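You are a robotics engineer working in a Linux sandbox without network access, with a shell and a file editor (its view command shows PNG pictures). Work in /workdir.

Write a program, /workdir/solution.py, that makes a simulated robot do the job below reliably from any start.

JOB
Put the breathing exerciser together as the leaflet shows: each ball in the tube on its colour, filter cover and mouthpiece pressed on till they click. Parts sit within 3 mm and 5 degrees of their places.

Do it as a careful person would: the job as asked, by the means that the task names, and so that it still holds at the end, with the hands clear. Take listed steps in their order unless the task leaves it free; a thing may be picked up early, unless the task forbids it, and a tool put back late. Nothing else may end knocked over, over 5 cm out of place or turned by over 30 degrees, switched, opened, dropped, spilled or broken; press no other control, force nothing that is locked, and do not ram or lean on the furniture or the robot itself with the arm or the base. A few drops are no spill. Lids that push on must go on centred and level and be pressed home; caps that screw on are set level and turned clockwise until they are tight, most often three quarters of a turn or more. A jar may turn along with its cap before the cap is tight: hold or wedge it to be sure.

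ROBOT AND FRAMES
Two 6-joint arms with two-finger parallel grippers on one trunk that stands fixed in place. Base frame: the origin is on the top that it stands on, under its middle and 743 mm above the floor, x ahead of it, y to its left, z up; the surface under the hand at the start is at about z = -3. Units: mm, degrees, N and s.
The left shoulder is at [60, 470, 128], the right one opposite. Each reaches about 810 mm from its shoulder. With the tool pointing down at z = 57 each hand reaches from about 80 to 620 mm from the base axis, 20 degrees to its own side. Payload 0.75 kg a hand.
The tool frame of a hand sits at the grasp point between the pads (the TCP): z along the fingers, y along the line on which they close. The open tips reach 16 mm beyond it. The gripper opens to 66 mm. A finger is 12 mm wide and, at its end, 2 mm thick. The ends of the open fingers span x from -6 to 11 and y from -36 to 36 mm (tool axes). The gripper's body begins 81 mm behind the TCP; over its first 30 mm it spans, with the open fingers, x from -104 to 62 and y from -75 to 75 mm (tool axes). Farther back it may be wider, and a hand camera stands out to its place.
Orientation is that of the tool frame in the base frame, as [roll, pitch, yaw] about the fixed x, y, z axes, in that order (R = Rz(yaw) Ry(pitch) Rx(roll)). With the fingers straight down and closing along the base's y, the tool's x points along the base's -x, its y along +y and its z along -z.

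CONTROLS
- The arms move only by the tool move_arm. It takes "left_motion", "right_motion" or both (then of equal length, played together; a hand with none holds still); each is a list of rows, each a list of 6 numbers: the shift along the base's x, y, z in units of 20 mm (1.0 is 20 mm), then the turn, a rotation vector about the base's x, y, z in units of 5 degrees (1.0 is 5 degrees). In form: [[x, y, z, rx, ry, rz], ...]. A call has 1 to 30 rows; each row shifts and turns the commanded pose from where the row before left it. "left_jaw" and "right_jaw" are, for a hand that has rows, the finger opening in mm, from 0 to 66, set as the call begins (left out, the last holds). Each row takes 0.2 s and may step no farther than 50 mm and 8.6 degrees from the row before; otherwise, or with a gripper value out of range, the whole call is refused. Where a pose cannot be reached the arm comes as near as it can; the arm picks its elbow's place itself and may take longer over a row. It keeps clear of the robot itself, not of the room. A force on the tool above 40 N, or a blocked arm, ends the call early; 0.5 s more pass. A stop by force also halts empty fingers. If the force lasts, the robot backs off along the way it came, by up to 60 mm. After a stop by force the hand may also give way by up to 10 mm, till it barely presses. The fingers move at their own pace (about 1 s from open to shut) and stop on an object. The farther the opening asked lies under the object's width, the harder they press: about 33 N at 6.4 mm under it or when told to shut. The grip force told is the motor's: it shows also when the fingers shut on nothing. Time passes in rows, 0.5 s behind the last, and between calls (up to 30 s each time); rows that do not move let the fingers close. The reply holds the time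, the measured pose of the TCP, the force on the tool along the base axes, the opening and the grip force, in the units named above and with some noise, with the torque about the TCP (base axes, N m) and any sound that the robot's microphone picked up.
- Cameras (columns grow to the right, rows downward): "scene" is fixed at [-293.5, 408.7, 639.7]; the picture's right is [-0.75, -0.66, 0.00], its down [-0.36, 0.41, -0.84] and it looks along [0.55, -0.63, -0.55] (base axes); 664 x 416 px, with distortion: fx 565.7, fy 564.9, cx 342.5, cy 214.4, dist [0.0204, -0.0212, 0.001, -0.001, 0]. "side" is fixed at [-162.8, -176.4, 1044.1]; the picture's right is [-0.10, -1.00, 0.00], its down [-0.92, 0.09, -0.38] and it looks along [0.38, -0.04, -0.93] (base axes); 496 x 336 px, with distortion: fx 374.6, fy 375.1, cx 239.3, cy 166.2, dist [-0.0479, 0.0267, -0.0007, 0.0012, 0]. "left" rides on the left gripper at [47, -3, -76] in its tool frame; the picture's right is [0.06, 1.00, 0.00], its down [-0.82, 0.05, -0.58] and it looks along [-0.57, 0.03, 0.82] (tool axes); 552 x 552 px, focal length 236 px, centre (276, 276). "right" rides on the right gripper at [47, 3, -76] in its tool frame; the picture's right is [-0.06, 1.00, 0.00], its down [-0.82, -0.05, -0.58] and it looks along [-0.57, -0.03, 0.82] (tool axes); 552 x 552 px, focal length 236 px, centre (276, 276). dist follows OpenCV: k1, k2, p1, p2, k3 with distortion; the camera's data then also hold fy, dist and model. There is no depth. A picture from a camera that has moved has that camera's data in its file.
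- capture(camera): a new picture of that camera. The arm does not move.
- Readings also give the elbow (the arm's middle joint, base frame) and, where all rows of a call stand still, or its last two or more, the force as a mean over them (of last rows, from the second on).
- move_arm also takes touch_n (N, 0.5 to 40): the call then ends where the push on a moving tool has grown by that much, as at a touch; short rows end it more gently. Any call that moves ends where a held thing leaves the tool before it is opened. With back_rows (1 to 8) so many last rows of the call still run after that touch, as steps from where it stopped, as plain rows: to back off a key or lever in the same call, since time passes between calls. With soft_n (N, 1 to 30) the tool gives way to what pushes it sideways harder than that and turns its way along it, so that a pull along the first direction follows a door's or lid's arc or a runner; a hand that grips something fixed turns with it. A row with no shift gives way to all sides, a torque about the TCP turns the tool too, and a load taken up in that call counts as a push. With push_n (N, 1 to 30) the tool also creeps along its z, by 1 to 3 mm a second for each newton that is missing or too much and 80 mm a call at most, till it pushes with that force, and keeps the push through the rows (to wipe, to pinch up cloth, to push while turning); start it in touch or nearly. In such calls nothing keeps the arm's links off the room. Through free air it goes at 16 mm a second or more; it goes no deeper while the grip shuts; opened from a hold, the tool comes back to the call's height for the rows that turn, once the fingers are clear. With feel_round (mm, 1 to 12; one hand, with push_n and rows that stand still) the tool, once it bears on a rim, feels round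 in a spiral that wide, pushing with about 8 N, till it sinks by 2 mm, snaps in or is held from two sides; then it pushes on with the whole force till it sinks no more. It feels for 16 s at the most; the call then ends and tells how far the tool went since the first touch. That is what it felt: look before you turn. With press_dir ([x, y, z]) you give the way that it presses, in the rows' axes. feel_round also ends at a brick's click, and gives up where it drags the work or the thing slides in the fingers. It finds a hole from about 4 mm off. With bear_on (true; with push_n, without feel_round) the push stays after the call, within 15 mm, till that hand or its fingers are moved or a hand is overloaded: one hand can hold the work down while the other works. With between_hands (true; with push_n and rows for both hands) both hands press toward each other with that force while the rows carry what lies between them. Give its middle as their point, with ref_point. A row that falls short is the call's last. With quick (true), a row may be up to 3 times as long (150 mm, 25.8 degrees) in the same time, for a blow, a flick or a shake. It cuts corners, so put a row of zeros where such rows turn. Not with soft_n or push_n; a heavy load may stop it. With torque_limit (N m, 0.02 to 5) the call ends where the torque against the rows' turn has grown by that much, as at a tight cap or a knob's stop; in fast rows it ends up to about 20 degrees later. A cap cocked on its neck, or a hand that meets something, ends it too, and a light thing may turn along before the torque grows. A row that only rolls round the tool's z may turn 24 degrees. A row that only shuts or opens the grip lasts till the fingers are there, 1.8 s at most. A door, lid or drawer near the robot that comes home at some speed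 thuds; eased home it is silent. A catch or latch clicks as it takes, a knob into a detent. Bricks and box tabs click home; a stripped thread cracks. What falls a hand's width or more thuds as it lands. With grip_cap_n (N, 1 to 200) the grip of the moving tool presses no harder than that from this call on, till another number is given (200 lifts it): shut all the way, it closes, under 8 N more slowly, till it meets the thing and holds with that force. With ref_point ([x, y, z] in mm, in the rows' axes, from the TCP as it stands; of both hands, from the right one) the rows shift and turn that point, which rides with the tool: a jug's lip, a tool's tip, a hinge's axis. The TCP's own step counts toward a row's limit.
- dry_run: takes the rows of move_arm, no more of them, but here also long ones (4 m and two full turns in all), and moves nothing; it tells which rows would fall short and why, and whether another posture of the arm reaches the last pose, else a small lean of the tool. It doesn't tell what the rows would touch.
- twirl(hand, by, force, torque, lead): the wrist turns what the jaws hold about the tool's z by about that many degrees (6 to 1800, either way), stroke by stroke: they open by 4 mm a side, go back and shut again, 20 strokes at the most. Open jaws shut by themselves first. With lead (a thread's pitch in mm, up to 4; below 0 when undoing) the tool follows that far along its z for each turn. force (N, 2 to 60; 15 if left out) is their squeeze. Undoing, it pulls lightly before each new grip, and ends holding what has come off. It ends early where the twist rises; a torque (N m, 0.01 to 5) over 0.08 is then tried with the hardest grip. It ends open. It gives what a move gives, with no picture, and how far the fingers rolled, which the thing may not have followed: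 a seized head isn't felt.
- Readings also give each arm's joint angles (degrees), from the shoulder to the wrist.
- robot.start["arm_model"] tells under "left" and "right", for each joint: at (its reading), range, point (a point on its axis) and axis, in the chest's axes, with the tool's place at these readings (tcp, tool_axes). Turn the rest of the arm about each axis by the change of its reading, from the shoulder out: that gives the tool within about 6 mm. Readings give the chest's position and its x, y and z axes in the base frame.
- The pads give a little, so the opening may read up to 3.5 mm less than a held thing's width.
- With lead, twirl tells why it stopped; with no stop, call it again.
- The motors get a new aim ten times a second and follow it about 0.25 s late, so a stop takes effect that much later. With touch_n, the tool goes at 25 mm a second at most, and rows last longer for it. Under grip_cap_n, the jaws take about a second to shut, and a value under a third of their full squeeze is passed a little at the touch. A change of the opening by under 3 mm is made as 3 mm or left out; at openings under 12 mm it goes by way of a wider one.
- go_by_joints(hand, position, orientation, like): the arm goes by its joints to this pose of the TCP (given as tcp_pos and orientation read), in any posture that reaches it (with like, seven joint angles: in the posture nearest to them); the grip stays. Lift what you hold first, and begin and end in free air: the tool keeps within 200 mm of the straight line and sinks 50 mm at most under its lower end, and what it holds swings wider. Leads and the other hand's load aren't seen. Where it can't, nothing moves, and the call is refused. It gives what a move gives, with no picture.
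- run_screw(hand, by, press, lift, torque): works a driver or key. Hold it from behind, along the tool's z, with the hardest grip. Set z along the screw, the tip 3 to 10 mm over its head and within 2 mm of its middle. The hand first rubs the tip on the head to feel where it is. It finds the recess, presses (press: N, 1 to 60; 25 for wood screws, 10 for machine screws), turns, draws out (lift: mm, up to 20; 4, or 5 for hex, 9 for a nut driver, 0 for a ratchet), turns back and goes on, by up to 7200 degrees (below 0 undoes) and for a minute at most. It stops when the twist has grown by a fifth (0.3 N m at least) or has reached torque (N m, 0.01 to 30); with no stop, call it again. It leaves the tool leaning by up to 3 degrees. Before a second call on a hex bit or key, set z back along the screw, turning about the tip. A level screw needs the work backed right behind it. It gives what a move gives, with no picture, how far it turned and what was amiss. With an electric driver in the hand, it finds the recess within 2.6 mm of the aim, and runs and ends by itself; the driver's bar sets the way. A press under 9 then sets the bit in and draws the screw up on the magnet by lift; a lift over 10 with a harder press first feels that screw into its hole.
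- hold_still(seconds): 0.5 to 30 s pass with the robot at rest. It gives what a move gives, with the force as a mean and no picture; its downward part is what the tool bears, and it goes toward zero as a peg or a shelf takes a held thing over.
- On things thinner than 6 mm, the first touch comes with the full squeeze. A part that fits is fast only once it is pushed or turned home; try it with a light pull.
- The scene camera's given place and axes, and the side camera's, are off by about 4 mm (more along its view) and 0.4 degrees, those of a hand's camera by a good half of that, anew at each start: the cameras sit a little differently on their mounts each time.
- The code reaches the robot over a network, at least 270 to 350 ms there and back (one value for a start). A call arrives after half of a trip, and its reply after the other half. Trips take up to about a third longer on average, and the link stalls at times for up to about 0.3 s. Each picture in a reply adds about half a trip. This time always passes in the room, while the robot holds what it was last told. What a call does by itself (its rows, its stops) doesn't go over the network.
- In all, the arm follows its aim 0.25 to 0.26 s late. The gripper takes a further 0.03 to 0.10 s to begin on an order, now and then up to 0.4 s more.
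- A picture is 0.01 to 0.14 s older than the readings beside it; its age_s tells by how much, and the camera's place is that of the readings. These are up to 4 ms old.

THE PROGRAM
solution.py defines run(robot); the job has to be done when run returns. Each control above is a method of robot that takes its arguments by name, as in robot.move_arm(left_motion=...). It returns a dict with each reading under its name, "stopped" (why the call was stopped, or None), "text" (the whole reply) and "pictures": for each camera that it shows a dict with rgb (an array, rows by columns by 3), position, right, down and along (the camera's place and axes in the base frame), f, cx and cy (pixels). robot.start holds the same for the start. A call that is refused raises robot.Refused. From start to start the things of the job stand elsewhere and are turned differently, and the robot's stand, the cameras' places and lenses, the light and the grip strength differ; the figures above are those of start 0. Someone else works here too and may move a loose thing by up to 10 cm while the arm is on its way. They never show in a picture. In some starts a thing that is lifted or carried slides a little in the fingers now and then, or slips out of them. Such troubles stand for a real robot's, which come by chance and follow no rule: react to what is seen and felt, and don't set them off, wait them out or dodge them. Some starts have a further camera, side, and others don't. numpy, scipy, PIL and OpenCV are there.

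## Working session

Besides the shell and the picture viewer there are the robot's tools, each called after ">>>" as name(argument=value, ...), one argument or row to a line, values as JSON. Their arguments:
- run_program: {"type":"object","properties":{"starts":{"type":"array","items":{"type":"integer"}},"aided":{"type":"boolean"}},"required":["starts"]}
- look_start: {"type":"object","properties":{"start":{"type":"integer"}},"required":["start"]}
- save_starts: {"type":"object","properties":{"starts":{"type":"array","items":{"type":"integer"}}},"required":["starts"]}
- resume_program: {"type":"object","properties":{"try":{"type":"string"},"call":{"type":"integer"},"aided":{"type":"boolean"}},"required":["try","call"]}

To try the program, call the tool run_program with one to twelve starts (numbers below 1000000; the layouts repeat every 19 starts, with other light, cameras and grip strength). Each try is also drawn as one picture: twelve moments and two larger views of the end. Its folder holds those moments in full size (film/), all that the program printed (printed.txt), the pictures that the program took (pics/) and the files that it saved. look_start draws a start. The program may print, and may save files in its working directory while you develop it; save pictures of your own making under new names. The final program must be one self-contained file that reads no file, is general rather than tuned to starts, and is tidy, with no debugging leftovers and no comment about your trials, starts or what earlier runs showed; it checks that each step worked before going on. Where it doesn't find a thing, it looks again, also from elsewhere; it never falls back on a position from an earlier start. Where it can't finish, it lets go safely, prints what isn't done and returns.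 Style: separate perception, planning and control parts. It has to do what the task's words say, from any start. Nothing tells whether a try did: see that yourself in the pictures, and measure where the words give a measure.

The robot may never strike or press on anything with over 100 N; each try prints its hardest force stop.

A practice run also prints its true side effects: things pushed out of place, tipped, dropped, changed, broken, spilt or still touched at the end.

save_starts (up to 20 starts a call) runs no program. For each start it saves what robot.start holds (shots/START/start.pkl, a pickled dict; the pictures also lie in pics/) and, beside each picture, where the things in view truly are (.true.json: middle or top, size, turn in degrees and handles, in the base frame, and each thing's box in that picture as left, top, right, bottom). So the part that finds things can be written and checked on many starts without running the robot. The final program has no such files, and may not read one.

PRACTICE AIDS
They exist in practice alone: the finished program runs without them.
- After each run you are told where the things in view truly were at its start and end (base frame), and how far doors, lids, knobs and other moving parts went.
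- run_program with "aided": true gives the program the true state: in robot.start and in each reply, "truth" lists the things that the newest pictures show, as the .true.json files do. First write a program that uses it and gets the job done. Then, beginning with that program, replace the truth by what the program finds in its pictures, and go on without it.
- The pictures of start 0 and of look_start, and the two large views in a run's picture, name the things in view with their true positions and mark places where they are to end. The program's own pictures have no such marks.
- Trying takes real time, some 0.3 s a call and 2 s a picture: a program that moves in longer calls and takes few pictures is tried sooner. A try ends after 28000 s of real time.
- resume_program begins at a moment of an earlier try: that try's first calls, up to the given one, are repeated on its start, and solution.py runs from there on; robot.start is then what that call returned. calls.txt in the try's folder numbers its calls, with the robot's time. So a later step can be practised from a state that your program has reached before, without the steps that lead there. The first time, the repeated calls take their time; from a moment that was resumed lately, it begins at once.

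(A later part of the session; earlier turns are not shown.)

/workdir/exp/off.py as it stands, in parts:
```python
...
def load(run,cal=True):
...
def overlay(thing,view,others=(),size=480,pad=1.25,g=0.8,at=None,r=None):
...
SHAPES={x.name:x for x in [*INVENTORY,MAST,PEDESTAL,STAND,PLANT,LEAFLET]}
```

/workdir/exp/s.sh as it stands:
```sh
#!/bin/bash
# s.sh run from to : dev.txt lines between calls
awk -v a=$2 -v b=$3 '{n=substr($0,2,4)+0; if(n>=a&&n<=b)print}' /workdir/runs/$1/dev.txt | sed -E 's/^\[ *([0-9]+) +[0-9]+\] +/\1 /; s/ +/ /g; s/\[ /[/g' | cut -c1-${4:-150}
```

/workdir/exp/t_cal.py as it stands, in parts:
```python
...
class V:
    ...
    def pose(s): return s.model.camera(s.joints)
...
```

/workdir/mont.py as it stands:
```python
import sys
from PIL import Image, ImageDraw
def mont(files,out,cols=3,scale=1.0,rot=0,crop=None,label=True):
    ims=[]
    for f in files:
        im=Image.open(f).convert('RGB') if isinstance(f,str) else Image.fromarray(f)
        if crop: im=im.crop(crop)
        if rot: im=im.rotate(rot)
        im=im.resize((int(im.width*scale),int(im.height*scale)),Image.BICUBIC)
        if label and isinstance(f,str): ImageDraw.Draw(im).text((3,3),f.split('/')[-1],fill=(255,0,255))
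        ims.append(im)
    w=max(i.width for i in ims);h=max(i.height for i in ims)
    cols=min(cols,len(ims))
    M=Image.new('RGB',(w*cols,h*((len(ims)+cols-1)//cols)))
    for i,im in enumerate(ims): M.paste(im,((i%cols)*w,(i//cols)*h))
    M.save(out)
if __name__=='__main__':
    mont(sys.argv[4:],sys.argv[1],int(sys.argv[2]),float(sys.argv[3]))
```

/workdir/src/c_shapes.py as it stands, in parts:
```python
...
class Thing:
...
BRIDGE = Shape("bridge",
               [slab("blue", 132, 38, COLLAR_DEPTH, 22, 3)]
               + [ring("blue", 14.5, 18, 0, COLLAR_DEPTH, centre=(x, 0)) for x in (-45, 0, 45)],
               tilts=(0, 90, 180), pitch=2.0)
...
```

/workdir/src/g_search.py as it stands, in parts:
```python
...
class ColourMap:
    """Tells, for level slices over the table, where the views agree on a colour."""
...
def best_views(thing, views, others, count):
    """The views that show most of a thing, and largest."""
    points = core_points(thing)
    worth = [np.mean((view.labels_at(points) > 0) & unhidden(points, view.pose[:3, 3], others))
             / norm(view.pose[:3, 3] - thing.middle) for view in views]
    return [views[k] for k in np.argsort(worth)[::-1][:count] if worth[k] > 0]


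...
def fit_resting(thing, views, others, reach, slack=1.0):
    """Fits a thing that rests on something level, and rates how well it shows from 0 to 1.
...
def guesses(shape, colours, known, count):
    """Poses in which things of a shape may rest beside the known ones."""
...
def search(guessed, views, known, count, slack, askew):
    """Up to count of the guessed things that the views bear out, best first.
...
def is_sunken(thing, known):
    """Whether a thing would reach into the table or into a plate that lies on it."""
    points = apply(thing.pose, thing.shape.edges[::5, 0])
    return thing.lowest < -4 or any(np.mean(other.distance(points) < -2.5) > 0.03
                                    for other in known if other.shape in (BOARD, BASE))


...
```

```bash
cd /workdir && cat src/d_views.py src/f_fitting.py src/g_search.py; cat exp/off.py
```

```text
# ======================================================================================
# Perception: pictures
# ======================================================================================

# Corners of the finger on the tool's +y side, with the gripper shut.
FINGER = np.vstack([grid((-1.5, 9), (0, 1), (16,)), grid((-24, 22), (4, 26), (-34,)),
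                    grid((-26, 29), (4, 27), (-46,)), grid((-21, 24), (5, 27), (-72,))])
# The outline of that finger's end, as its camera sees it.
FINGERTIP = np.array([(12.7, 9.33, -4), (8.83, 0, 16), (-1.44, 0, 16), (-7.8, 1.5, -4)])
# For each colour, the middle and spread of: log(red / green), log(blue / green) and
# log(green / the table's green).
COLOURS = {
    "wood": ((0.18, -0.31, -0.1), (0.06, 0.1, 0.35)),
    "clear": ((-0.1, -0.03, -0.3), (0.1, 0.11, 0.25)),
    "white": ((0.03, -0.07, 0.05), (0.04, 0.06, 0.28)),
    "dark": ((0.05, -0.05, -1.25), (0.09, 0.11, 0.3)),
    "blue": ((-0.45, 0.29, -0.4), (0.12, 0.09, 0.4)),
    "purple": ((0.41, 0.59, -0.9), (0.13, 0.2, 0.45)),
    "red": ((1.05, -0.12, -1.0), (0.25, 0.12, 0.45)),
    "yellow": ((0.2, -1.17, -0.1), (0.1, 0.25, 0.4)),
    "green": ((-0.52, -0.58, -0.5), (0.2, 0.2, 0.5)),
    "clay": ((0.7, -0.55, -1.2), (0.12, 0.15, 0.4)),
}
LABEL = {colour: k + 1 for k, colour in enumerate(COLOURS)}


class View:
    """A picture from a hand's camera, with the joint readings at which it was taken."""

    def __init__(self, picture, model, gap):
        self.rgb, self.model, self.gap = np.ascontiguousarray(picture["rgb"]), model, gap
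        self.lens = np.array([[picture["f"], 0, picture["cx"] - 0.5],
                              [0, picture["f"], picture["cy"] - 0.5], [0, 0, 1]])
        self.joints = nominal_joints(model.hand, picture_pose(picture) @ inverse(model.nominal_mount))
        self.locate()

    def locate(self):
        self.pose = self.model.camera(self.joints)

    def pixels(self, local):
        """Where points that are given in the camera's own frame show."""
        return local[..., :2] / np.maximum(local[..., Z:], 1) * self.lens[0, 0] + self.lens[:2, 2]

    def project(self, points):
        return self.pixels(apply(inverse(self.pose), points))

    @cached_property
    def clear(self):
        """1 where the picture isn't covered by the hand's own fingers."""
        clear = np.zeros(self.rgb.shape[:2], np.uint8)
        clear[2:-24, 2:-2] = 1
        for outline in finger_outlines(self.model, self.gap):
            cv2.fillConvexPoly(clear, np.int32(np.round(outline * self.lens[0, 0] + self.lens[:2, 2])), 0)
        return clear

    @cached_property
    def labels(self):
        """The label of each pixel's colour, judged against the table's; 0 on fingers and glare."""
        red, green, blue = cv2.split(np.log(cv2.GaussianBlur(self.rgb + np.float32(4), (0, 0), 0.6)))
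        tones, table = np.array([red - green, blue - green, green]), [*COLOURS["wood"][0][:2], 0]
        wood = (abs(tones[0] - table[0]) < 0.1) & (abs(tones[1] - table[1]) < 0.13) & (self.clear > 0)
        if wood.any():
            tones -= (np.median(tones[:, wood], 1) - table)[:, None, None]
        misfit = [(((tones - middle[:, None, None]) / spread[:, None, None]) ** 2).sum(0)
                  + 2 * np.log(spread).sum() for middle, spread in np.float32([*COLOURS.values()])]
        labels = (np.argmin(misfit, 0) + 1).astype(np.uint8) * self.clear
        return labels * ~((labels == LABEL["white"]) & (self.rgb[..., 0] > 243))

    def blank_out(self, thing):
        """Marks what a thing covers of the picture as hidden."""
        outline = cv2.convexHull(np.int32(self.project(apply(thing.pose, thing.shape.edges[:, 0]))))
        for layer in (self.labels, self.clear):
            cv2.fillConvexPoly(layer, outline, 0)
            cv2.polylines(layer, [outline], True, 0, 5)

    def labels_at(self, points):
        local = apply(inverse(self.pose), points)
        return sample(self.labels, self.pixels(local)[None], cv2.INTER_NEAREST)[0] * (local[:, Z] > 1)


def finger_outlines(model, gap):
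    """What each finger covers of its hand's picture, at a focal length of 1."""
    for side in (-1, 1):
        corners = apply(inverse(model.mount), (FINGER + [0, gap / 2, 0]) * [1, side, 1])
        yield cv2.convexHull(np.float32(corners[:, :2] / np.maximum(corners[:, Z:], 1)))


def picture_pose(picture):
    axes = np.array([picture["right"], picture["down"], picture["along"]]).T
    return make_pose(Rotation.from_matrix(axes).as_matrix(), picture["position"])


def sample(image, pixels, blend=cv2.INTER_LINEAR):
    """The image at pixel positions (n, m, 2); zero outside it."""
    return cv2.remap(image, pixels.astype(np.float32), None, blend)


# ======================================================================================
# Perception: fitting shapes to the edges in pictures
# ======================================================================================

CONTRASTS = np.float32([(2, -2, 0), (0, -2, 2), (0.33, 0.33, 0.33)])


def unhidden(points, eye, others):
    """Which of the points none of the other things hides from the eye."""
    sight, length, free = unit(eye - points), norm(eye - points), np.ones(len(points), bool)
    for other in others:
        size = norm(other.shape.half_size)
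        nearest = ((other.middle - points) * sight).sum(1)
        close = ((norm(np.cross(other.middle - points, sight)) < size + 2)
                 & (nearest > -size) & (nearest < length + size))
        if close.any():
            steps = np.clip(nearest[close, None] + np.arange(-size, size, 4), 3, length[close, None])
            lines = points[close, None] + sight[close, None] * steps[..., None]
            free[close] &= other.distance(lines).min(1) > 0.7
    return free


def visible_edges(thing, view, others, most=600):
    """Edge points that show in a view, the way across each, and the label within outlines."""
    points, first, second = thing.shape.edges.transpose(1, 0, 2)
    sight = unit(apply(inverse(thing.pose), view.pose[None, :3, 3]) - points)
    a, b = (first * sight).sum(1), (second * sight).sum(1)
    outline = a * b < 0
    keep = outline | (np.minimum(a, b) > 0.08) & ((first * second).sum(1) < 0.8)
    keep &= np.random.default_rng(0).random(len(keep)) * keep.sum() < most
    labels = np.array([LABEL[colour] for colour in thing.shape.edge_colours]) * outline
    across = unit(np.cross(np.cross(first, second), sight))
    across *= np.where((across * (first + second)).sum(1, keepdims=True) < 0, -1, 1)
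    steps = np.arange(1, min(100, 2 * norm(thing.shape.half_size)), 1.7)[:, None]
    lines = (points + 0.15 * across)[keep, None] + sight[keep, None] * steps
    keep[keep] = ~thing.shape.contains(lines).any(1)
    points = apply(thing.pose, points)
    keep &= apply(inverse(view.pose), points)[:, Z] > 20
    keep[keep] = unhidden(points[keep], view.pose[:3, 3], others)
    return points[keep], across[keep] @ thing.pose[:3, :3].T, labels[keep]


def edge_candidates(thing, view, others, frame, reach, most):
    """Searches across each visible edge for changes of colour, up to reach mm either way.

    Returns their offsets in pixels and their likelihoods, and by how many pixels each edge
    moves as the thing shifts and turns in the given frame.
    """
    points, across, labels = visible_edges(thing, view, others, most)
    if len(points) < 8:
        return None
    local, normals = apply(inverse(view.pose), points), across @ view.pose[:3, :2]
    scale = view.lens[0, 0] / local[:, Z] / norm(normals)
    pixels, normals = view.pixels(local), unit(normals)
    half = int(4 * (3.5 + reach * np.median(scale)))
    offsets = np.arange(-half, half + 1) / 4
    lanes = pixels[:, None] + normals[:, None] * offsets[:, None]
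    sideways = (normals[:, ::-1] * [1, -1])[:, None]
    profile = sum(np.float32(sample(view.rgb, lanes + k * sideways)) for k in (-1, 0, 1)) / 3
    change = ndimage.gaussian_filter1d(profile, 2.5, axis=1, order=1, mode="nearest") * 4
    strength = norm(change @ CONTRASTS.T) / (profile.mean() + 20)
    shown = ndimage.minimum_filter1d(sample(view.clear, lanes), 13) > 0
    strength *= (strength == ndimage.maximum_filter1d(strength, 7)) & shown
    own = np.float32(sample(view.labels, lanes, cv2.INTER_NEAREST) == labels[:, None])
    drop = -ndimage.gaussian_filter1d(own * (labels > 0)[:, None], 8, order=1) * 20
    likelihood = strength ** 2 / (strength ** 2 + 0.03 ** 2) * (0.4 + 0.6 * np.clip(drop, -0.5, 1))
    best = np.argsort(-likelihood, 1)[:, :6]
    slopes = np.c_[across @ frame[:3, :3], np.cross(points - frame[:3, 3], across) @ frame[:3, :3]]
    keep = shown[:, half]
    return (offsets[best][keep], np.take_along_axis(likelihood, best, 1)[keep],
            (slopes * scale[:, None])[keep])


def settle(offsets, likelihood, slopes, expected, spread, reach):
    """The step that best puts the edges on candidates, and the share of them that lie on one."""
    scale = norm(slopes[:, :3])[:, None]
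    trial = np.minimum(spread, reach / 2 / (np.sqrt(((slopes / scale) ** 2).mean(0)) + 1e-9))
    steps = np.random.default_rng(0).normal(size=(min(1 + 3 * int(reach - 1), 20), 6)) * trial * 0.7
    steps[0] = 0
    for width in np.geomspace(reach / 4, 0.15, 12):
        blur = np.hypot(0.45, width * scale)
        miss = offsets - (steps @ slopes.T)[..., None]
        odds = likelihood * np.exp(-0.5 * (miss / blur) ** 2) / 0.1
        weight = odds / (1 + odds.sum(2, keepdims=True)) / (2 * blur) ** 2
        normal = (slopes.T * weight.sum(2)[:, None]) @ slopes + np.diag(spread ** -2)
        pull = (weight * offsets).sum(2) @ slopes + expected / spread ** 2
        steps = np.linalg.solve(normal, pull[..., None])[..., 0]
    merit = np.log1p(odds.sum(2)).sum(1) / 4 - 0.5 * norm((steps - expected) / spread) ** 2
    return steps[merit.argmax()], np.minimum(odds[merit.argmax()].sum(1) / 3, 1).mean()


def fit(thing, views, spread, reach, others=(), frame=None):
    """Moves a thing onto its edges in the views. Returns it and the share of edges found.

    spread tells how far it may shift (mm) and turn (degrees) in the frame, which by default
    has the base frame's axes and lies in the thing's middle.
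    """
    frame = make_pose(position=thing.middle) if frame is None else frame
    spread = np.array(spread) * np.repeat([1, DEG], 3)
    in_frame, moved, support = inverse(frame) @ thing.pose, np.zeros(6), 0.0
    for lane, most in ((reach, 600), (max(reach / 3, 1.5), 900), (1.0, 2000)):
        pivot = frame @ shift(*moved[:3])
        found = [edge_candidates(thing, view, others, pivot, lane, most / len(views))
                 for view in views]
        found = [np.vstack(part) for part in zip(*filter(None, found))]
        if not found or len(found[0]) < 12:
            return thing, 0.0
        step, support = settle(*found, -moved, spread, lane)
        moved += step
        thing = Thing(thing.shape, frame @ nudge(np.eye(4), moved) @ in_frame)
    return thing, support


# ======================================================================================
# Perception: finding things
# ======================================================================================

CELL = 3.0
TABLE_LOW, TABLE_HIGH = np.array([-60.0, -780.0]), np.array([780.0, 720.0])
# What there is to find, in the order of search, and the rating from which it counts as seen.
INVENTORY = {BASE: 1, BOARD: 1, BRIDGE: 1, MOUTHPIECE: 1, **dict.fromkeys(BALLS.values(), 1),
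             FILTER: 1, TUBE: 3, COVER: 1}
LEAST_RATING = dict.fromkeys(INVENTORY, 0.45) | {BASE: 0.28, FILTER: 0.52, TUBE: 0.42}
# At how many headings a shape that lies on the table makes much the same patch of colour.
TURNS_ALIKE = {BASE: 2, BOARD: 2, BRIDGE: 2, MOUTHPIECE: 2, TUBE: 1, FILTER: 5, COVER: 10}


class ColourMap:
    """Tells, for level slices over the table, where the views agree on a colour."""

    def __init__(self, views):
        self.views, self.slices = views, {}

    def slice(self, height):
        if height not in self.slices:
            size = tuple(((TABLE_HIGH - TABLE_LOW) / CELL).astype(int))
            to_base = np.array([[CELL, 0, TABLE_LOW[X]], [0, CELL, TABLE_LOW[Y]],
                                [0, 0, height], [0, 0, 1]])
            votes = np.zeros((len(LABEL) + 1,) + size[::-1], np.float32)
            rows, columns = np.indices(size[::-1])
            for view in self.views:
                warp = view.lens @ inverse(view.pose)[:3] @ to_base
                labels = cv2.warpPerspective(view.labels, warp, size,
                                             flags=cv2.INTER_NEAREST | cv2.WARP_INVERSE_MAP)
                depth = warp[2, 0] * columns + warp[2, 1] * rows + warp[2, 2]
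                votes[labels, rows, columns] += (depth > 30) * 300 / np.maximum(depth, 300)
            self.slices[height] = votes / (votes[1:].sum(0) + 0.4)
        return self.slices[height]

    @cached_property
    def table(self):
        """1 where a place lies well within the outline of the wooden top."""
        wood = np.uint8(self.slice(0)[LABEL["wood"]] > 0.5)
        patches = cv2.findContours(cv2.erode(wood, np.ones((3, 3))), cv2.RETR_EXTERNAL,
                                   cv2.CHAIN_APPROX_SIMPLE)[0]
        patches = [patch for patch in patches if cv2.contourArea(patch) > 1000]
        if patches:
            wood = cv2.fillConvexPoly(0 * wood, cv2.convexHull(np.vstack(patches)), 1)
        return cv2.erode(wood, np.ones((9, 9)), borderValue=0)

    def candidates(self, shape, rest, known, count):
        """The likeliest places for a shape in one attitude, away from the known things."""
        turned = not shape.is_round or abs(rest[Z, Z]) < 0.9
        radius = norm(shape.half_size)
        yaws = np.linspace(0, np.pi, int(6 + radius / 5) if turned else 1, endpoint=False)
        span = np.arange(-int(radius / CELL) - 4, int(radius / CELL) + 5) * CELL
        level = Thing(shape, rest).middle[Z]
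        heights = [level * 0.5, level, level * 1.6] if level > 40 else [
            apply(rest, UP[None] * shape.solids[0].profile[:, 1].mean())[0, Z]]
        scores = []
        for yaw in yaws:
            thing, score = Thing(shape, turn(Z, yaw) @ rest), 0
            for height in heights:
                gaps = thing.distance(grid(span, span, [height])).reshape(len(span), -1).T
                inside, around = gaps < -1, (gaps > 3) & (gaps < 12)
                votes = self.slice(5 * round(height / 5 + 0.6))[LABEL[shape.colour]]
                score += cv2.filter2D(votes, -1, inside / inside.sum() - around / around.sum())
            scores.append(score / len(heights))
        best, yaw, found = np.max(scores, 0) * self.table, yaws[np.argmax(scores, 0)], []
        peaks = np.argwhere((best > 0.18) & (best == ndimage.maximum_filter(best, 7)))
        for row, column in sorted(peaks, key=lambda peak: -best[tuple(peak)]):
            place = shift(*(TABLE_LOW + CELL * np.array([column, row])))
            thing = Thing(shape, place @ turn(Z, yaw[row, column]) @ rest)
            thing.pose[Z, 3] += ground_under(thing, known)
            if len(found) < count and not overlaps(thing, known + found):
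                found.append(thing)
        return found


def core_points(thing):
    """Points that lie well inside a thing's main solid."""
    solid = max(thing.shape.solids, key=lambda s: (s.radius + sum(s.core)) * (s.top - s.bottom))
    sizes = np.r_[np.add(solid.core, solid.radius * 0.6), (solid.top - solid.bottom) / 2]
    points = grid(*[np.linspace(-1, 1, 3 + int(size / 15)) * max(0.7 * size, size - 7)
                    for size in sizes])
    return apply(thing.pose, points + UP * (solid.top + solid.bottom) / 2)


def overlaps(thing, others):
    return any(np.mean(other.distance(core_points(thing)) < 0) > 0.25
               or np.mean(thing.distance(core_points(other)) < 0) > 0.5 for other in others)


def best_views(thing, views, others, count):
    """The views that show most of a thing, and largest."""
    points = core_points(thing)
    worth = [np.mean((view.labels_at(points) > 0) & unhidden(points, view.pose[:3, 3], others))
             / norm(view.pose[:3, 3] - thing.middle) for view in views]
    return [views[k] for k in np.argsort(worth)[::-1][:count] if worth[k] > 0]


def colour_share(thing, views, others):
    """How much of what shows of a thing has its colour; None if too little of it shows.

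    A clear tube takes on the colours behind it, so less is asked of it.
    """
    points = core_points(thing)
    labels = np.concatenate([view.labels_at(points)[unhidden(points, view.pose[:3, 3], others)]
                             for view in views])
    labels = labels[labels > 0]
    if len(labels) < min(0.3 * len(points), 15):
        return None
    share = np.mean(labels == LABEL[thing.shape.colour])
    if thing.shape is TUBE:
        return np.clip(2 * share + np.mean(labels == LABEL["white"]), 0.7, 1)
    return share


def fit_resting(thing, views, others, reach, slack=1.0):
    """Fits a thing that rests on something level, and rates how well it shows from 0 to 1.

    slack is the doubt in its height.
    """
    thing, support = fit(thing, views, [8, 8, slack, slack / 4, slack / 4, 15], reach, others)
    share = colour_share(thing, views, others)
    return thing, support * (0.6 if share is None else share)


def guesses(shape, colours, known, count):
    """Poses in which things of a shape may rest beside the known ones."""
    for rest in shape.rests:
        turns = TURNS_ALIKE[shape] if abs(rest[Z, Z]) < 0.9 or shape in (BASE, BOARD) else 1
        for guess in colours.candidates(shape, rest, known, count + 1):
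            about = make_pose(position=guess.middle)
            for yaw in np.linspace(0, 2 * np.pi, turns, endpoint=False):
                yield Thing(shape, about @ turn(Z, yaw) @ inverse(about) @ guess.pose)


def search(guessed, views, known, count, slack, askew):
    """Up to count of the guessed things that the views bear out, best first.

    With askew, they may also lean on something.
    """
    def rate(guess, slack, trust):
        chosen = best_views(guess, views, known, 5)
        if len(chosen) < 2:
            return 0, guess
        thing, rating = fit_resting(guess, chosen, known, 9, slack)
        if askew and is_sunken(thing, known):
            return 0, guess
        trust *= min(0.7 + 0.1 * len(chosen), 1) * (1 if thing.pose[Z, Z] > 0.9 else 0.93)
        return rating * trust, thing

    rated = sorted((rate(guess, slack, 1) for guess in guessed), key=lambda pair: -pair[0])
    for _, thing in rated[:count + 2]:
        rated.append(rate(thing, slack, 0.97))
        if askew:
            rated.append(rate(rate(thing, 50, 1)[1], 50, 0.85))
    found = []
    for rating, thing in sorted(rated, key=lambda pair: -pair[0]):
        if rating > LEAST_RATING[thing.shape] and not overlaps(thing, known + found):
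            found.append(thing)
    return found[:count]


def is_sunken(thing, known):
    """Whether a thing would reach into the table or into a plate that lies on it."""
    points = apply(thing.pose, thing.shape.edges[::5, 0])
    return thing.lowest < -4 or any(np.mean(other.distance(points) < -2.5) > 0.03
                                    for other in known if other.shape in (BOARD, BASE))


def ground_under(thing, known):
    foot = np.array([[*thing.middle[:2], BOARD_PLATE / 2]])
    return max((other.shape.solids[0].top for other in known
                if other.shape in (BOARD, BASE) and other.distance(foot)[0] < 1), default=0.0)


def find_leaflet(points, views):
    """The leaflet's stand, from the points that lie in a plane with its lean; None if none do."""
    points = points[(points[:, Z] > 5) & (points[:, Z] < 275) & (norm(points) < 1000)]
    frames = turn(Z, np.arange(0, 360, 0.5) * DEG) @ turn(X, np.pi / 2 - LEAFLET_LEAN)
    best = None
    for frame in frames:
        local = apply(inverse(frame), points)
        near = abs(local[:, None, Z] - local[:, Z]) < 4
        if near.any() and (best is None or near.sum(1).max() > len(best[1])):
            best = frame, local[near[near.sum(1).argmax()]]
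    if best is None or len(best[1]) < 25:
        return None
    sheet = Thing(LEAFLET, best[0] @ shift(*np.percentile(best[1], (1, 99), axis=0).mean(0)))
    sheet, _ = fit(sheet, best_views(sheet, views, [], 6), [30, 15, 1, 0.5, 0.5, 1], 35,
                   frame=sheet.pose)
    return Thing(STAND, sheet.pose)


import os; os.environ.setdefault('OMP_NUM_THREADS','1')
import pickle,sys,time,glob
sys.path.insert(0,'/workdir')
from mont import mont
for _f in sorted(glob.glob('/workdir/src/*.py')): exec(compile(open(_f).read(),_f,'exec'))
np.set_printoptions(suppress=True,linewidth=200,precision=2)
D6=np.array([1,1,1,DEG,DEG,DEG])
def load(run,cal=True):
    L=pickle.load(open(f'/workdir/runs/{run}/log.pkl','rb'));s=L[0][2]
    models={h:ArmModel(h,inverse(tool_reading(s,h))@picture_pose(s['pictures'][h])) for h in HANDS}
    f=f'/workdir/runs/{run}/cal2.pkl';pts=None
    if cal and os.path.exists(f):
        E,pts=pickle.load(open(f,'rb'))
        for h in HANDS: models[h].errors=E[h]
    views=[];last=s;tr={}
    for i,(n,k,r) in enumerate(L):
        if len(views)<=22:
            for t in r.get('truth') or []: tr[t['name'],tuple(np.round(np.array(t['centre'])/(1 if 'tube' in t['name'] else 1e4)))]=t
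        if n=='capture' and k['camera'] in HANDS:
            h=k['camera'];P=r['pictures'][h]
            if P['rgb'].ndim<3: P['rgb']=cv2.imdecode(P['rgb'],1)
            v=View(r['pictures'][h],models[h],last[h+'_finger_gap']);v.index=i;v.truth=r.get('truth');views.append(v)
        elif n!='capture': last=r
    return views,models,list(tr.values()),pts
def loadold(run,calrun=None):
    L=pickle.load(open(f'/workdir/runs/{run}/log.pkl','rb'));models={}
    for h,(M,e) in pickle.load(open(f'/workdir/runs/{calrun or run}/cal.pkl','rb')).items(): models[h]=ArmModel(h,M);models[h].errors=e
    views=[View(e['pic'],models[e['cam']],e['r'][e['cam']+'_finger_gap']) for e in L if e['kind']=='pic' and e['cam'] in HANDS]
    return views,models,L[0]['r']['truth']
PAL=np.array([(60,0,0),(200,170,120),(0,230,230),(255,255,255),(0,0,0),(0,60,255),(170,0,220),(255,0,0),(255,240,0),(0,170,0),(150,70,30)],np.uint8)
def shape_of(n): return {'exerciser base':BASE,'clear tube':TUBE,'top bridge':BRIDGE,'filter':FILTER,'filter cover':COVER,'mouthpiece':MOUTHPIECE,**{c+' ball':BALLS[c] for c in BALLS},'drying board':globals().get('BOARD')}.get(n)
def true_thing(t):
    sh=shape_of(t['name'])
    if sh is None: return None
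    tilt=0 if 'ball' in t['name'] else t['tilt']
    return Thing(sh,shift(*t['centre'])@turn(Z,t['yaw']*DEG)@turn(Y,tilt*DEG)@shift(z=-sh.height/2))
def overlay(thing,view,others=(),size=480,pad=1.25,g=0.8,at=None,r=None):
    p,_,lab=visible_edges(thing,view,others)
    if len(p)<3: return np.zeros((size,size,3),np.uint8)
    px=view.project(p);c=(px.max(0)+px.min(0))/2 if at is None else view.project(at[None])[0];r=r or max(np.ptp(px,axis=0).max()/2*pad,12);k=size/2/r
    im=cv2.warpAffine((255*(view.rgb/255.)**g).astype(np.uint8),np.array([[k,0,size/2-k*c[0]],[0,k,size/2-k*c[1]]]),(size,size),flags=cv2.INTER_CUBIC)
    ok=sample(view.clear,px[None])[0]
    for q,l,o in zip((px-c)*k+size/2,lab,ok):
        if abs(q).max()<1e4: cv2.circle(im,tuple((q*8).astype(int)),8,((255,0,255) if l else (0,255,0)) if o else (255,0,0),-1,cv2.LINE_AA,3)
    return im
SHAPES={x.name:x for x in [*INVENTORY,MAST,PEDESTAL,STAND,PLANT,LEAFLET]}
```

```bash
cd /workdir && for s in 17 18 4 5; do echo == $s; tail -n 3 runs/016_start$s/printed.txt | cut -c1-400; done; grep -E "PICK|refresh" runs/016_start5/dev.txt | sed -E 's/.*(bridge[^t]*t[0-9]+).*/\1/' | cut -c1-150 | head -30
```

```text
== 17
                                                                      ^^^^^^^
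AttributeError: 'NoneType' object has no attribute 'hand'

== 18
0(0) 0(0) 0(0) 0(0) 0(0) 90(90) 0(0) 90(90) 1(0) 180(0) [the bridge slipped out] 90(90)
Not done: tube on red, tube on yellow, tube on green, red ball, yellow ball, green ball, bridge, filter, filter cover, mouthpiece.
== 4
0(0) 1(0) 0(0) 0(0) [the bridge isn't where it was] 0(0) 0(0) 0(0) 0(0) 0(0) 0(0) 0(0)
Not done: tube on red, tube on yellow, tube on green, red ball, yellow ball, green ball, bridge, filter, filter cover, mouthpiece.
== 5
                                                                      ^^^^^^^
AttributeError: 'NoneType' object has no attribute 'hand'

bridge[ 300.  -254.2   10.8]t0
[ 46    91] PICK bridge right cost 1.2 [ 300.  -254.2   10.8] -> [266.6  93.2 113. ] tilt 20 20 held [ 9.9  0.  26.9]
bridge[ 248.7 -322.8   10.7]t0
[ 73   169] PICK bridge right cost 1.3 [ 248.7 -322.8   10.7] -> [264.8  97.5 111.5] tilt 20 20 held [ 9.9  0.  26.9]
bridge[ 394.2 -251.8   10.2]t0
[100   218] PICK bridge right cost 1.3 [ 394.2 -251.8   10.2] -> [264.3  97.4 112.1] tilt 20 20 held [ 9.9  0.  26.9]
bridge[ 399.3 -311.4   10.4]t0
[126   266] PICK bridge right cost 1.3 [ 399.3 -311.4   10.4] -> [263.5  98.4 111.3] tilt 20 20 held [-2.5  0.  26.9]
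bridge[ 315.  -254.3   10.6]t0
[152   309] PICK bridge right cost 1.4 [ 315.  -254.3   10.6] -> [263.8  98.3 112. ] tilt 20 20 held [ 9.9  0.  26.9]
bridge[ 356.9 -169.6   10.6]t0
```

```bash
cd /workdir && grep -nE "INJECT|SETBACK|PICK" runs/016_start18/dev.txt | tail -6 | cut -c1-170; grep refresh runs/016_start18/dev.txt | tail -2 | cut -c1-700; cat exp/v.py exp/t_br.py
```

```text
196:[274   499] PICK bridge right cost 0.7 [ 305.8 -246.2   11.3] -> [214.5   8.3 112.3] tilt 1 0 held [ 3.7 -0.  28. ]
205:[291   526] INJECT
214:[303   546] PICK bridge right cost 3.2 [ 221.  -155.5   10.8] -> [ 270.  -220.    64.2] tilt 45 57 held [-4.1  0.   4.2]
222:[315   575] SETBACK the bridge slipped out
224:[316   576] SETBACK a move ended early: stopped in row 1 (right hand): the held thing left the tool; the commanded pose is now the measured one
237:[326   594] PICK bridge right cost 1.5 [ 337.9 -266.3   19.6] -> [ 330.  -260.    20.2] tilt 0 48 held [ 3.7 11.  21. ]
[326   594] refresh 5.7s base[188.4  -9.8  12.2]t1 drying board[410.4 248.9  10.5]t1 red ball[474.   -0.8   9. ]t0 yellow ball[377.3 285.8  15.7]t0 green ball[539.3 288.6   8. ]t0 filter[344.6  51.5  10.3]t1 tube[232.3 317.2  48.5]t1 tube[356.1 423.7  48.2]t0 tube[608.8 327.5  46.9]t1 filter cover[360.3  -8.6  21.7]t1 mouthpiece[ 383.9 -159.6   13.1]t94 bridge[ 337.9 -266.3   19.6]t90
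[360   650] refresh 6.0s base[188.9  -9.9  12.4]t1 drying board[410.1 249.1  10.2]t1 red ball[474.5  -0.2   8.5]t0 yellow ball[377.3 285.5  16. ]t0 green ball[538.9 288.1   8.2]t0 filter[344.6  51.2  10.4]t1 tube[232.5 317.4  49.6]t1 tube[355.7 421.2  48.8]t0 tube[607.8 326.1  47.1]t1 filter cover[360.6  -8.6  21.7]t1 mouthpiece[ 383.9 -159.9   13. ]t94 bridge[ 316.1 -251.4   11.3]t0
# show fits: v.py run call_indices...
exec(open('/workdir/exp/off.py').read())
SHAPES={x.name:x for x in [*INVENTORY,MAST,PEDESTAL,STAND,PLANT,LEAFLET]}
SEATS={x.name:x for st in STEPS for x in st}
def shp(n): return assembly(tuple(SEATS[k] for k in n.get('seated',list(SEATS)[:3]))) if n['shape']=='exerciser' else SHAPES[n['shape']]
if __name__=='__main__':
  ims=[]
  for arg in sys.argv[1:]:
    if '_' in arg: views,models,tr,notes=load(arg);V={v.index:v for v in views};continue
    i=int(arg.rstrip('fz'))
    if not arg.endswith('z'): ims.append(cv2.resize(V[i].rgb,(480,480)))
    if not arg.endswith('f'):
      for n in notes:
        if i in n['views'] and n['reach']!=12: ims.append(overlay(Thing(shp(n),n['p1']),V[i],[Thing(SHAPES[a],b) for a,b in n['others']]))
    cv2.putText(ims[-1],arg,(5,20),0,.7,(255,0,255),2)
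  mont(ims,'/workdir/tmp/a.png',4,0.85)
exec(open('/workdir/exp/off.py').read())
for run,i in (('015_start17',258),('015_start3',355),('015_start5',289),('015_start12',324),('015_start16',315),('015_start18',448),('015_start2',316),('015_start6',333)):
    views,models,tr,notes=load(run);vs=[v for v in views if i<v.index<i+14];W=World();b=[n for n in notes if n['shape']=='exerciser' and n['views'][0]<i][-1]
    W.loose=[Thing(BASE,b['p1'])];W.seated=STEPS[0]+STEPS[1];K=W.things();o={}
    f=search(guesses(BRIDGE,ColourMap(vs),K,1),vs,K,1,1.5,True)
    for g in guesses(BRIDGE,ColourMap(vs),K,0):
        t,r=fit_resting(g,best_views(g,vs,K,5),K,9,1.5);k=round(g.pose[2,2]);o[k]=max(o.get(k,(0,)),(round(float(r),2),round(float(t.lowest))))
    print(run,[(t.middle,t.pose[2,2].round(2)) for t in f],o)
```

```bash
cd /workdir && cat > exp/t_br2.py <<'E'
exec(open('/workdir/exp/off.py').read())
views,models,tr,notes=load('016_start18');vs=[v for v in views if 291<v.index<304]
K=[Thing(SHAPES[a],b) for a,b in [n for n in notes if n['shape']=='bridge' and n['views'][0]>303][0]['others']]
print([t for t in vs[-1].truth if 'bridge' in t['name']])
ims=[]
for g in guesses(BRIDGE,ColourMap(vs),K,1):
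    b=best_views(g,vs,K,5);t,r=fit_resting(g,b,K,9,1.5);print(g.pose[2,2].round(1),g.middle,t.middle,round(r,2),round(t.lowest,1),is_sunken(t,K),len(b))
f=search(guesses(BRIDGE,ColourMap(vs),K,1),vs,K,1,1.5,True)
mont([overlay(f[0],v,K,pad=1.6) for v in vs[:4]],'/workdir/tmp/a.png',4,0.85)
E
python exp/t_br2.py; exp/s.sh 016_start18 303 318
```

```text
[]
1.0 [ 219. -159.   11.] [ 219.81 -156.94    9.94] 0.6 -1.7 False 5
1.0 [186. -72.  23.] [187.37 -74.17  22.62] 0.27 11.5 False 5
0.0 [ 219. -156.   19.] [ 216.53 -155.9    17.78] 0.39 -1.5 False 5
0.0 [ 219. -156.   19.] [ 220.55 -151.82   17.54] 0.32 -1.9 False 5
0.0 [183. -72.  31.] [179.65 -72.64  27.56] 0.4 8.5 True 5
0.0 [183. -72.  31.] [181.9  -72.44  29.27] 0.24 10.2 False 5
-1.0 [ 222. -156.   11.] [ 220.96 -155.51   10.81] 0.71 -0.4 False 5
-1.0 [180. -63.  23.] [188.91 -50.03  19.31] 0.25 7.8 True 5
303 refresh 6.7s base[188.7 -9.7 12.4]t1 drying board[410.4 249.4 10.2]t1 red ball[475.2 -0.1 8.3]t0 yellow ball[377.8 285.7 15.9]t0 green ball[539.3 
303 PICK bridge right cost 3.2 [221. -155.5 10.8] -> [270. -220. 64.2] tilt 45 57 held [-4.1 0. 4.2]
304 travel right [174.2 -167.4 64.4] err [0.3 -0.9 -0.3 -0.1 0.3 0.1] 0.0s
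305 gap 53 52.9 0.1
306 fit bridge [221.6 -155.7 11.3] d [0.7 -0.2 0.5] [-0.3 0. 0.1] 0.68
308 fit bridge [221.4 -156. 11.1] d [-0.2 -0.3 -0.2] [-0.1 -0. -0.1] 0.69
311 home_in 3 [-0.8 -0. 0.5 0. -0. 0.3]
312 gap 29 36.7 26.0
314 fit bridge held [220. -155.9 37.4] d [0.8 0.1 1. ] [-0.2 -0.4 -0. ] 0.71
315 SETBACK the bridge slipped out
316 TEXT ['stopped in row 1 (right hand): the held thing left the tool; the commanded pose is now the measured one']
316 SETBACK a move ended early: stopped in row 1 (right hand): the held thing left the tool; the commanded pose is now the measured one
317 travel right [281.5 -171.3 186.7] err [-0.9 0.1 -0.5 0.1 0.1 -0.3] 0.0s
```

View /workdir/tmp/a.png

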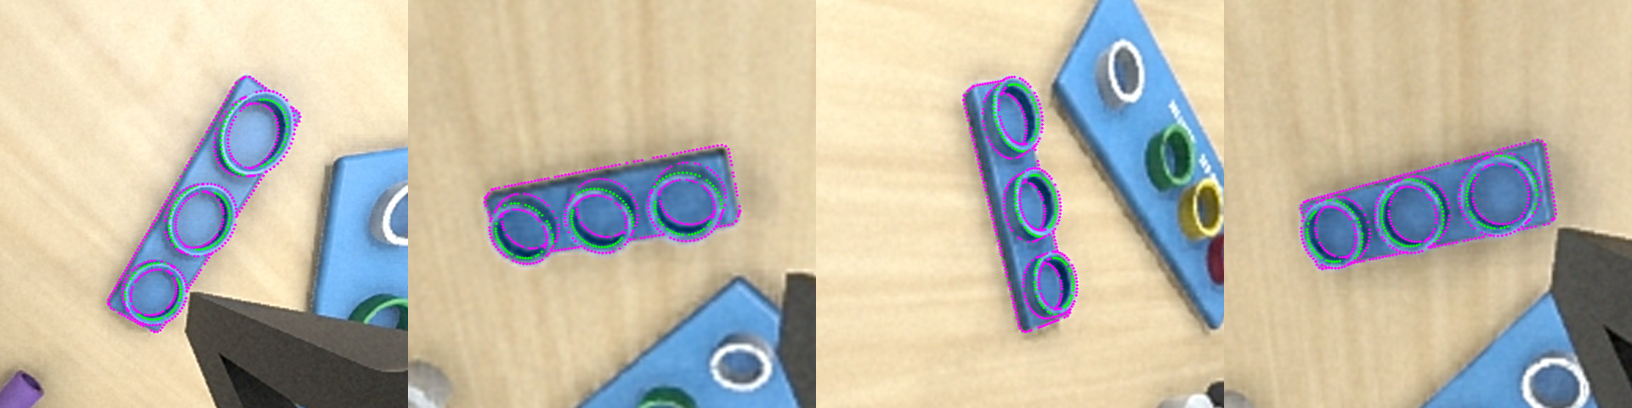

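```bash
cd /workdir && python - <<'E'
import pickle,numpy as np
L=pickle.load(open('runs/016_start18/log.pkl','rb'))
for i in (313,315,316):
    n,k,r=L[i];print(i,len(k.get('right_motion',[])),r['right_finger_gap'],r['right_grasp_force'],r['stopped'],r.get('heard'),r['right_tcp_pos'],r['right_orientation'],r['right_wrist_force'])
print([ (i,r['right_finger_gap']) for i,(n,k,r) in enumerate(L) if n=='move_arm' and k.get('right_jaw')==29])
E
cat runs/016_start18/printed.txt | tail -5 | cut -c1-300
```

```text
313 5 36.7 26.4 None None [213.9, -151.4, 46.2] [179.5, 46.1, -165.4] [0.8, 0.0, -3.3]
315 25 30.2 0.0 None None [268.6, -231.8, 86.9] [-177.7, -56.1, 119.8] [0.6, 0.1, 2.6]
316 2 28.8 0.0 stopped in row 1 (right hand): the held thing left the tool; the commanded pose is now the measured one None [268.6, -231.7, 86.7] [-177.7, -56.1, 119.7] [1.0, -0.5, 2.6]
[(56, 36.7), (83, 36.7), (109, 36.7), (135, 36.7), (161, 36.7), (224, 36.7), (286, 36.7), (312, 36.7)]
0(0) 0(0) 0(0) 0(0) 0(0) 90(90) 0(0) 90(90) 1(0) 180(0) [the bridge slipped out] 90(90)
Not done: tube on red, tube on yellow, tube on green, red ball, yellow ball, green ball, bridge, filter, filter cover, mouthpiece.
```

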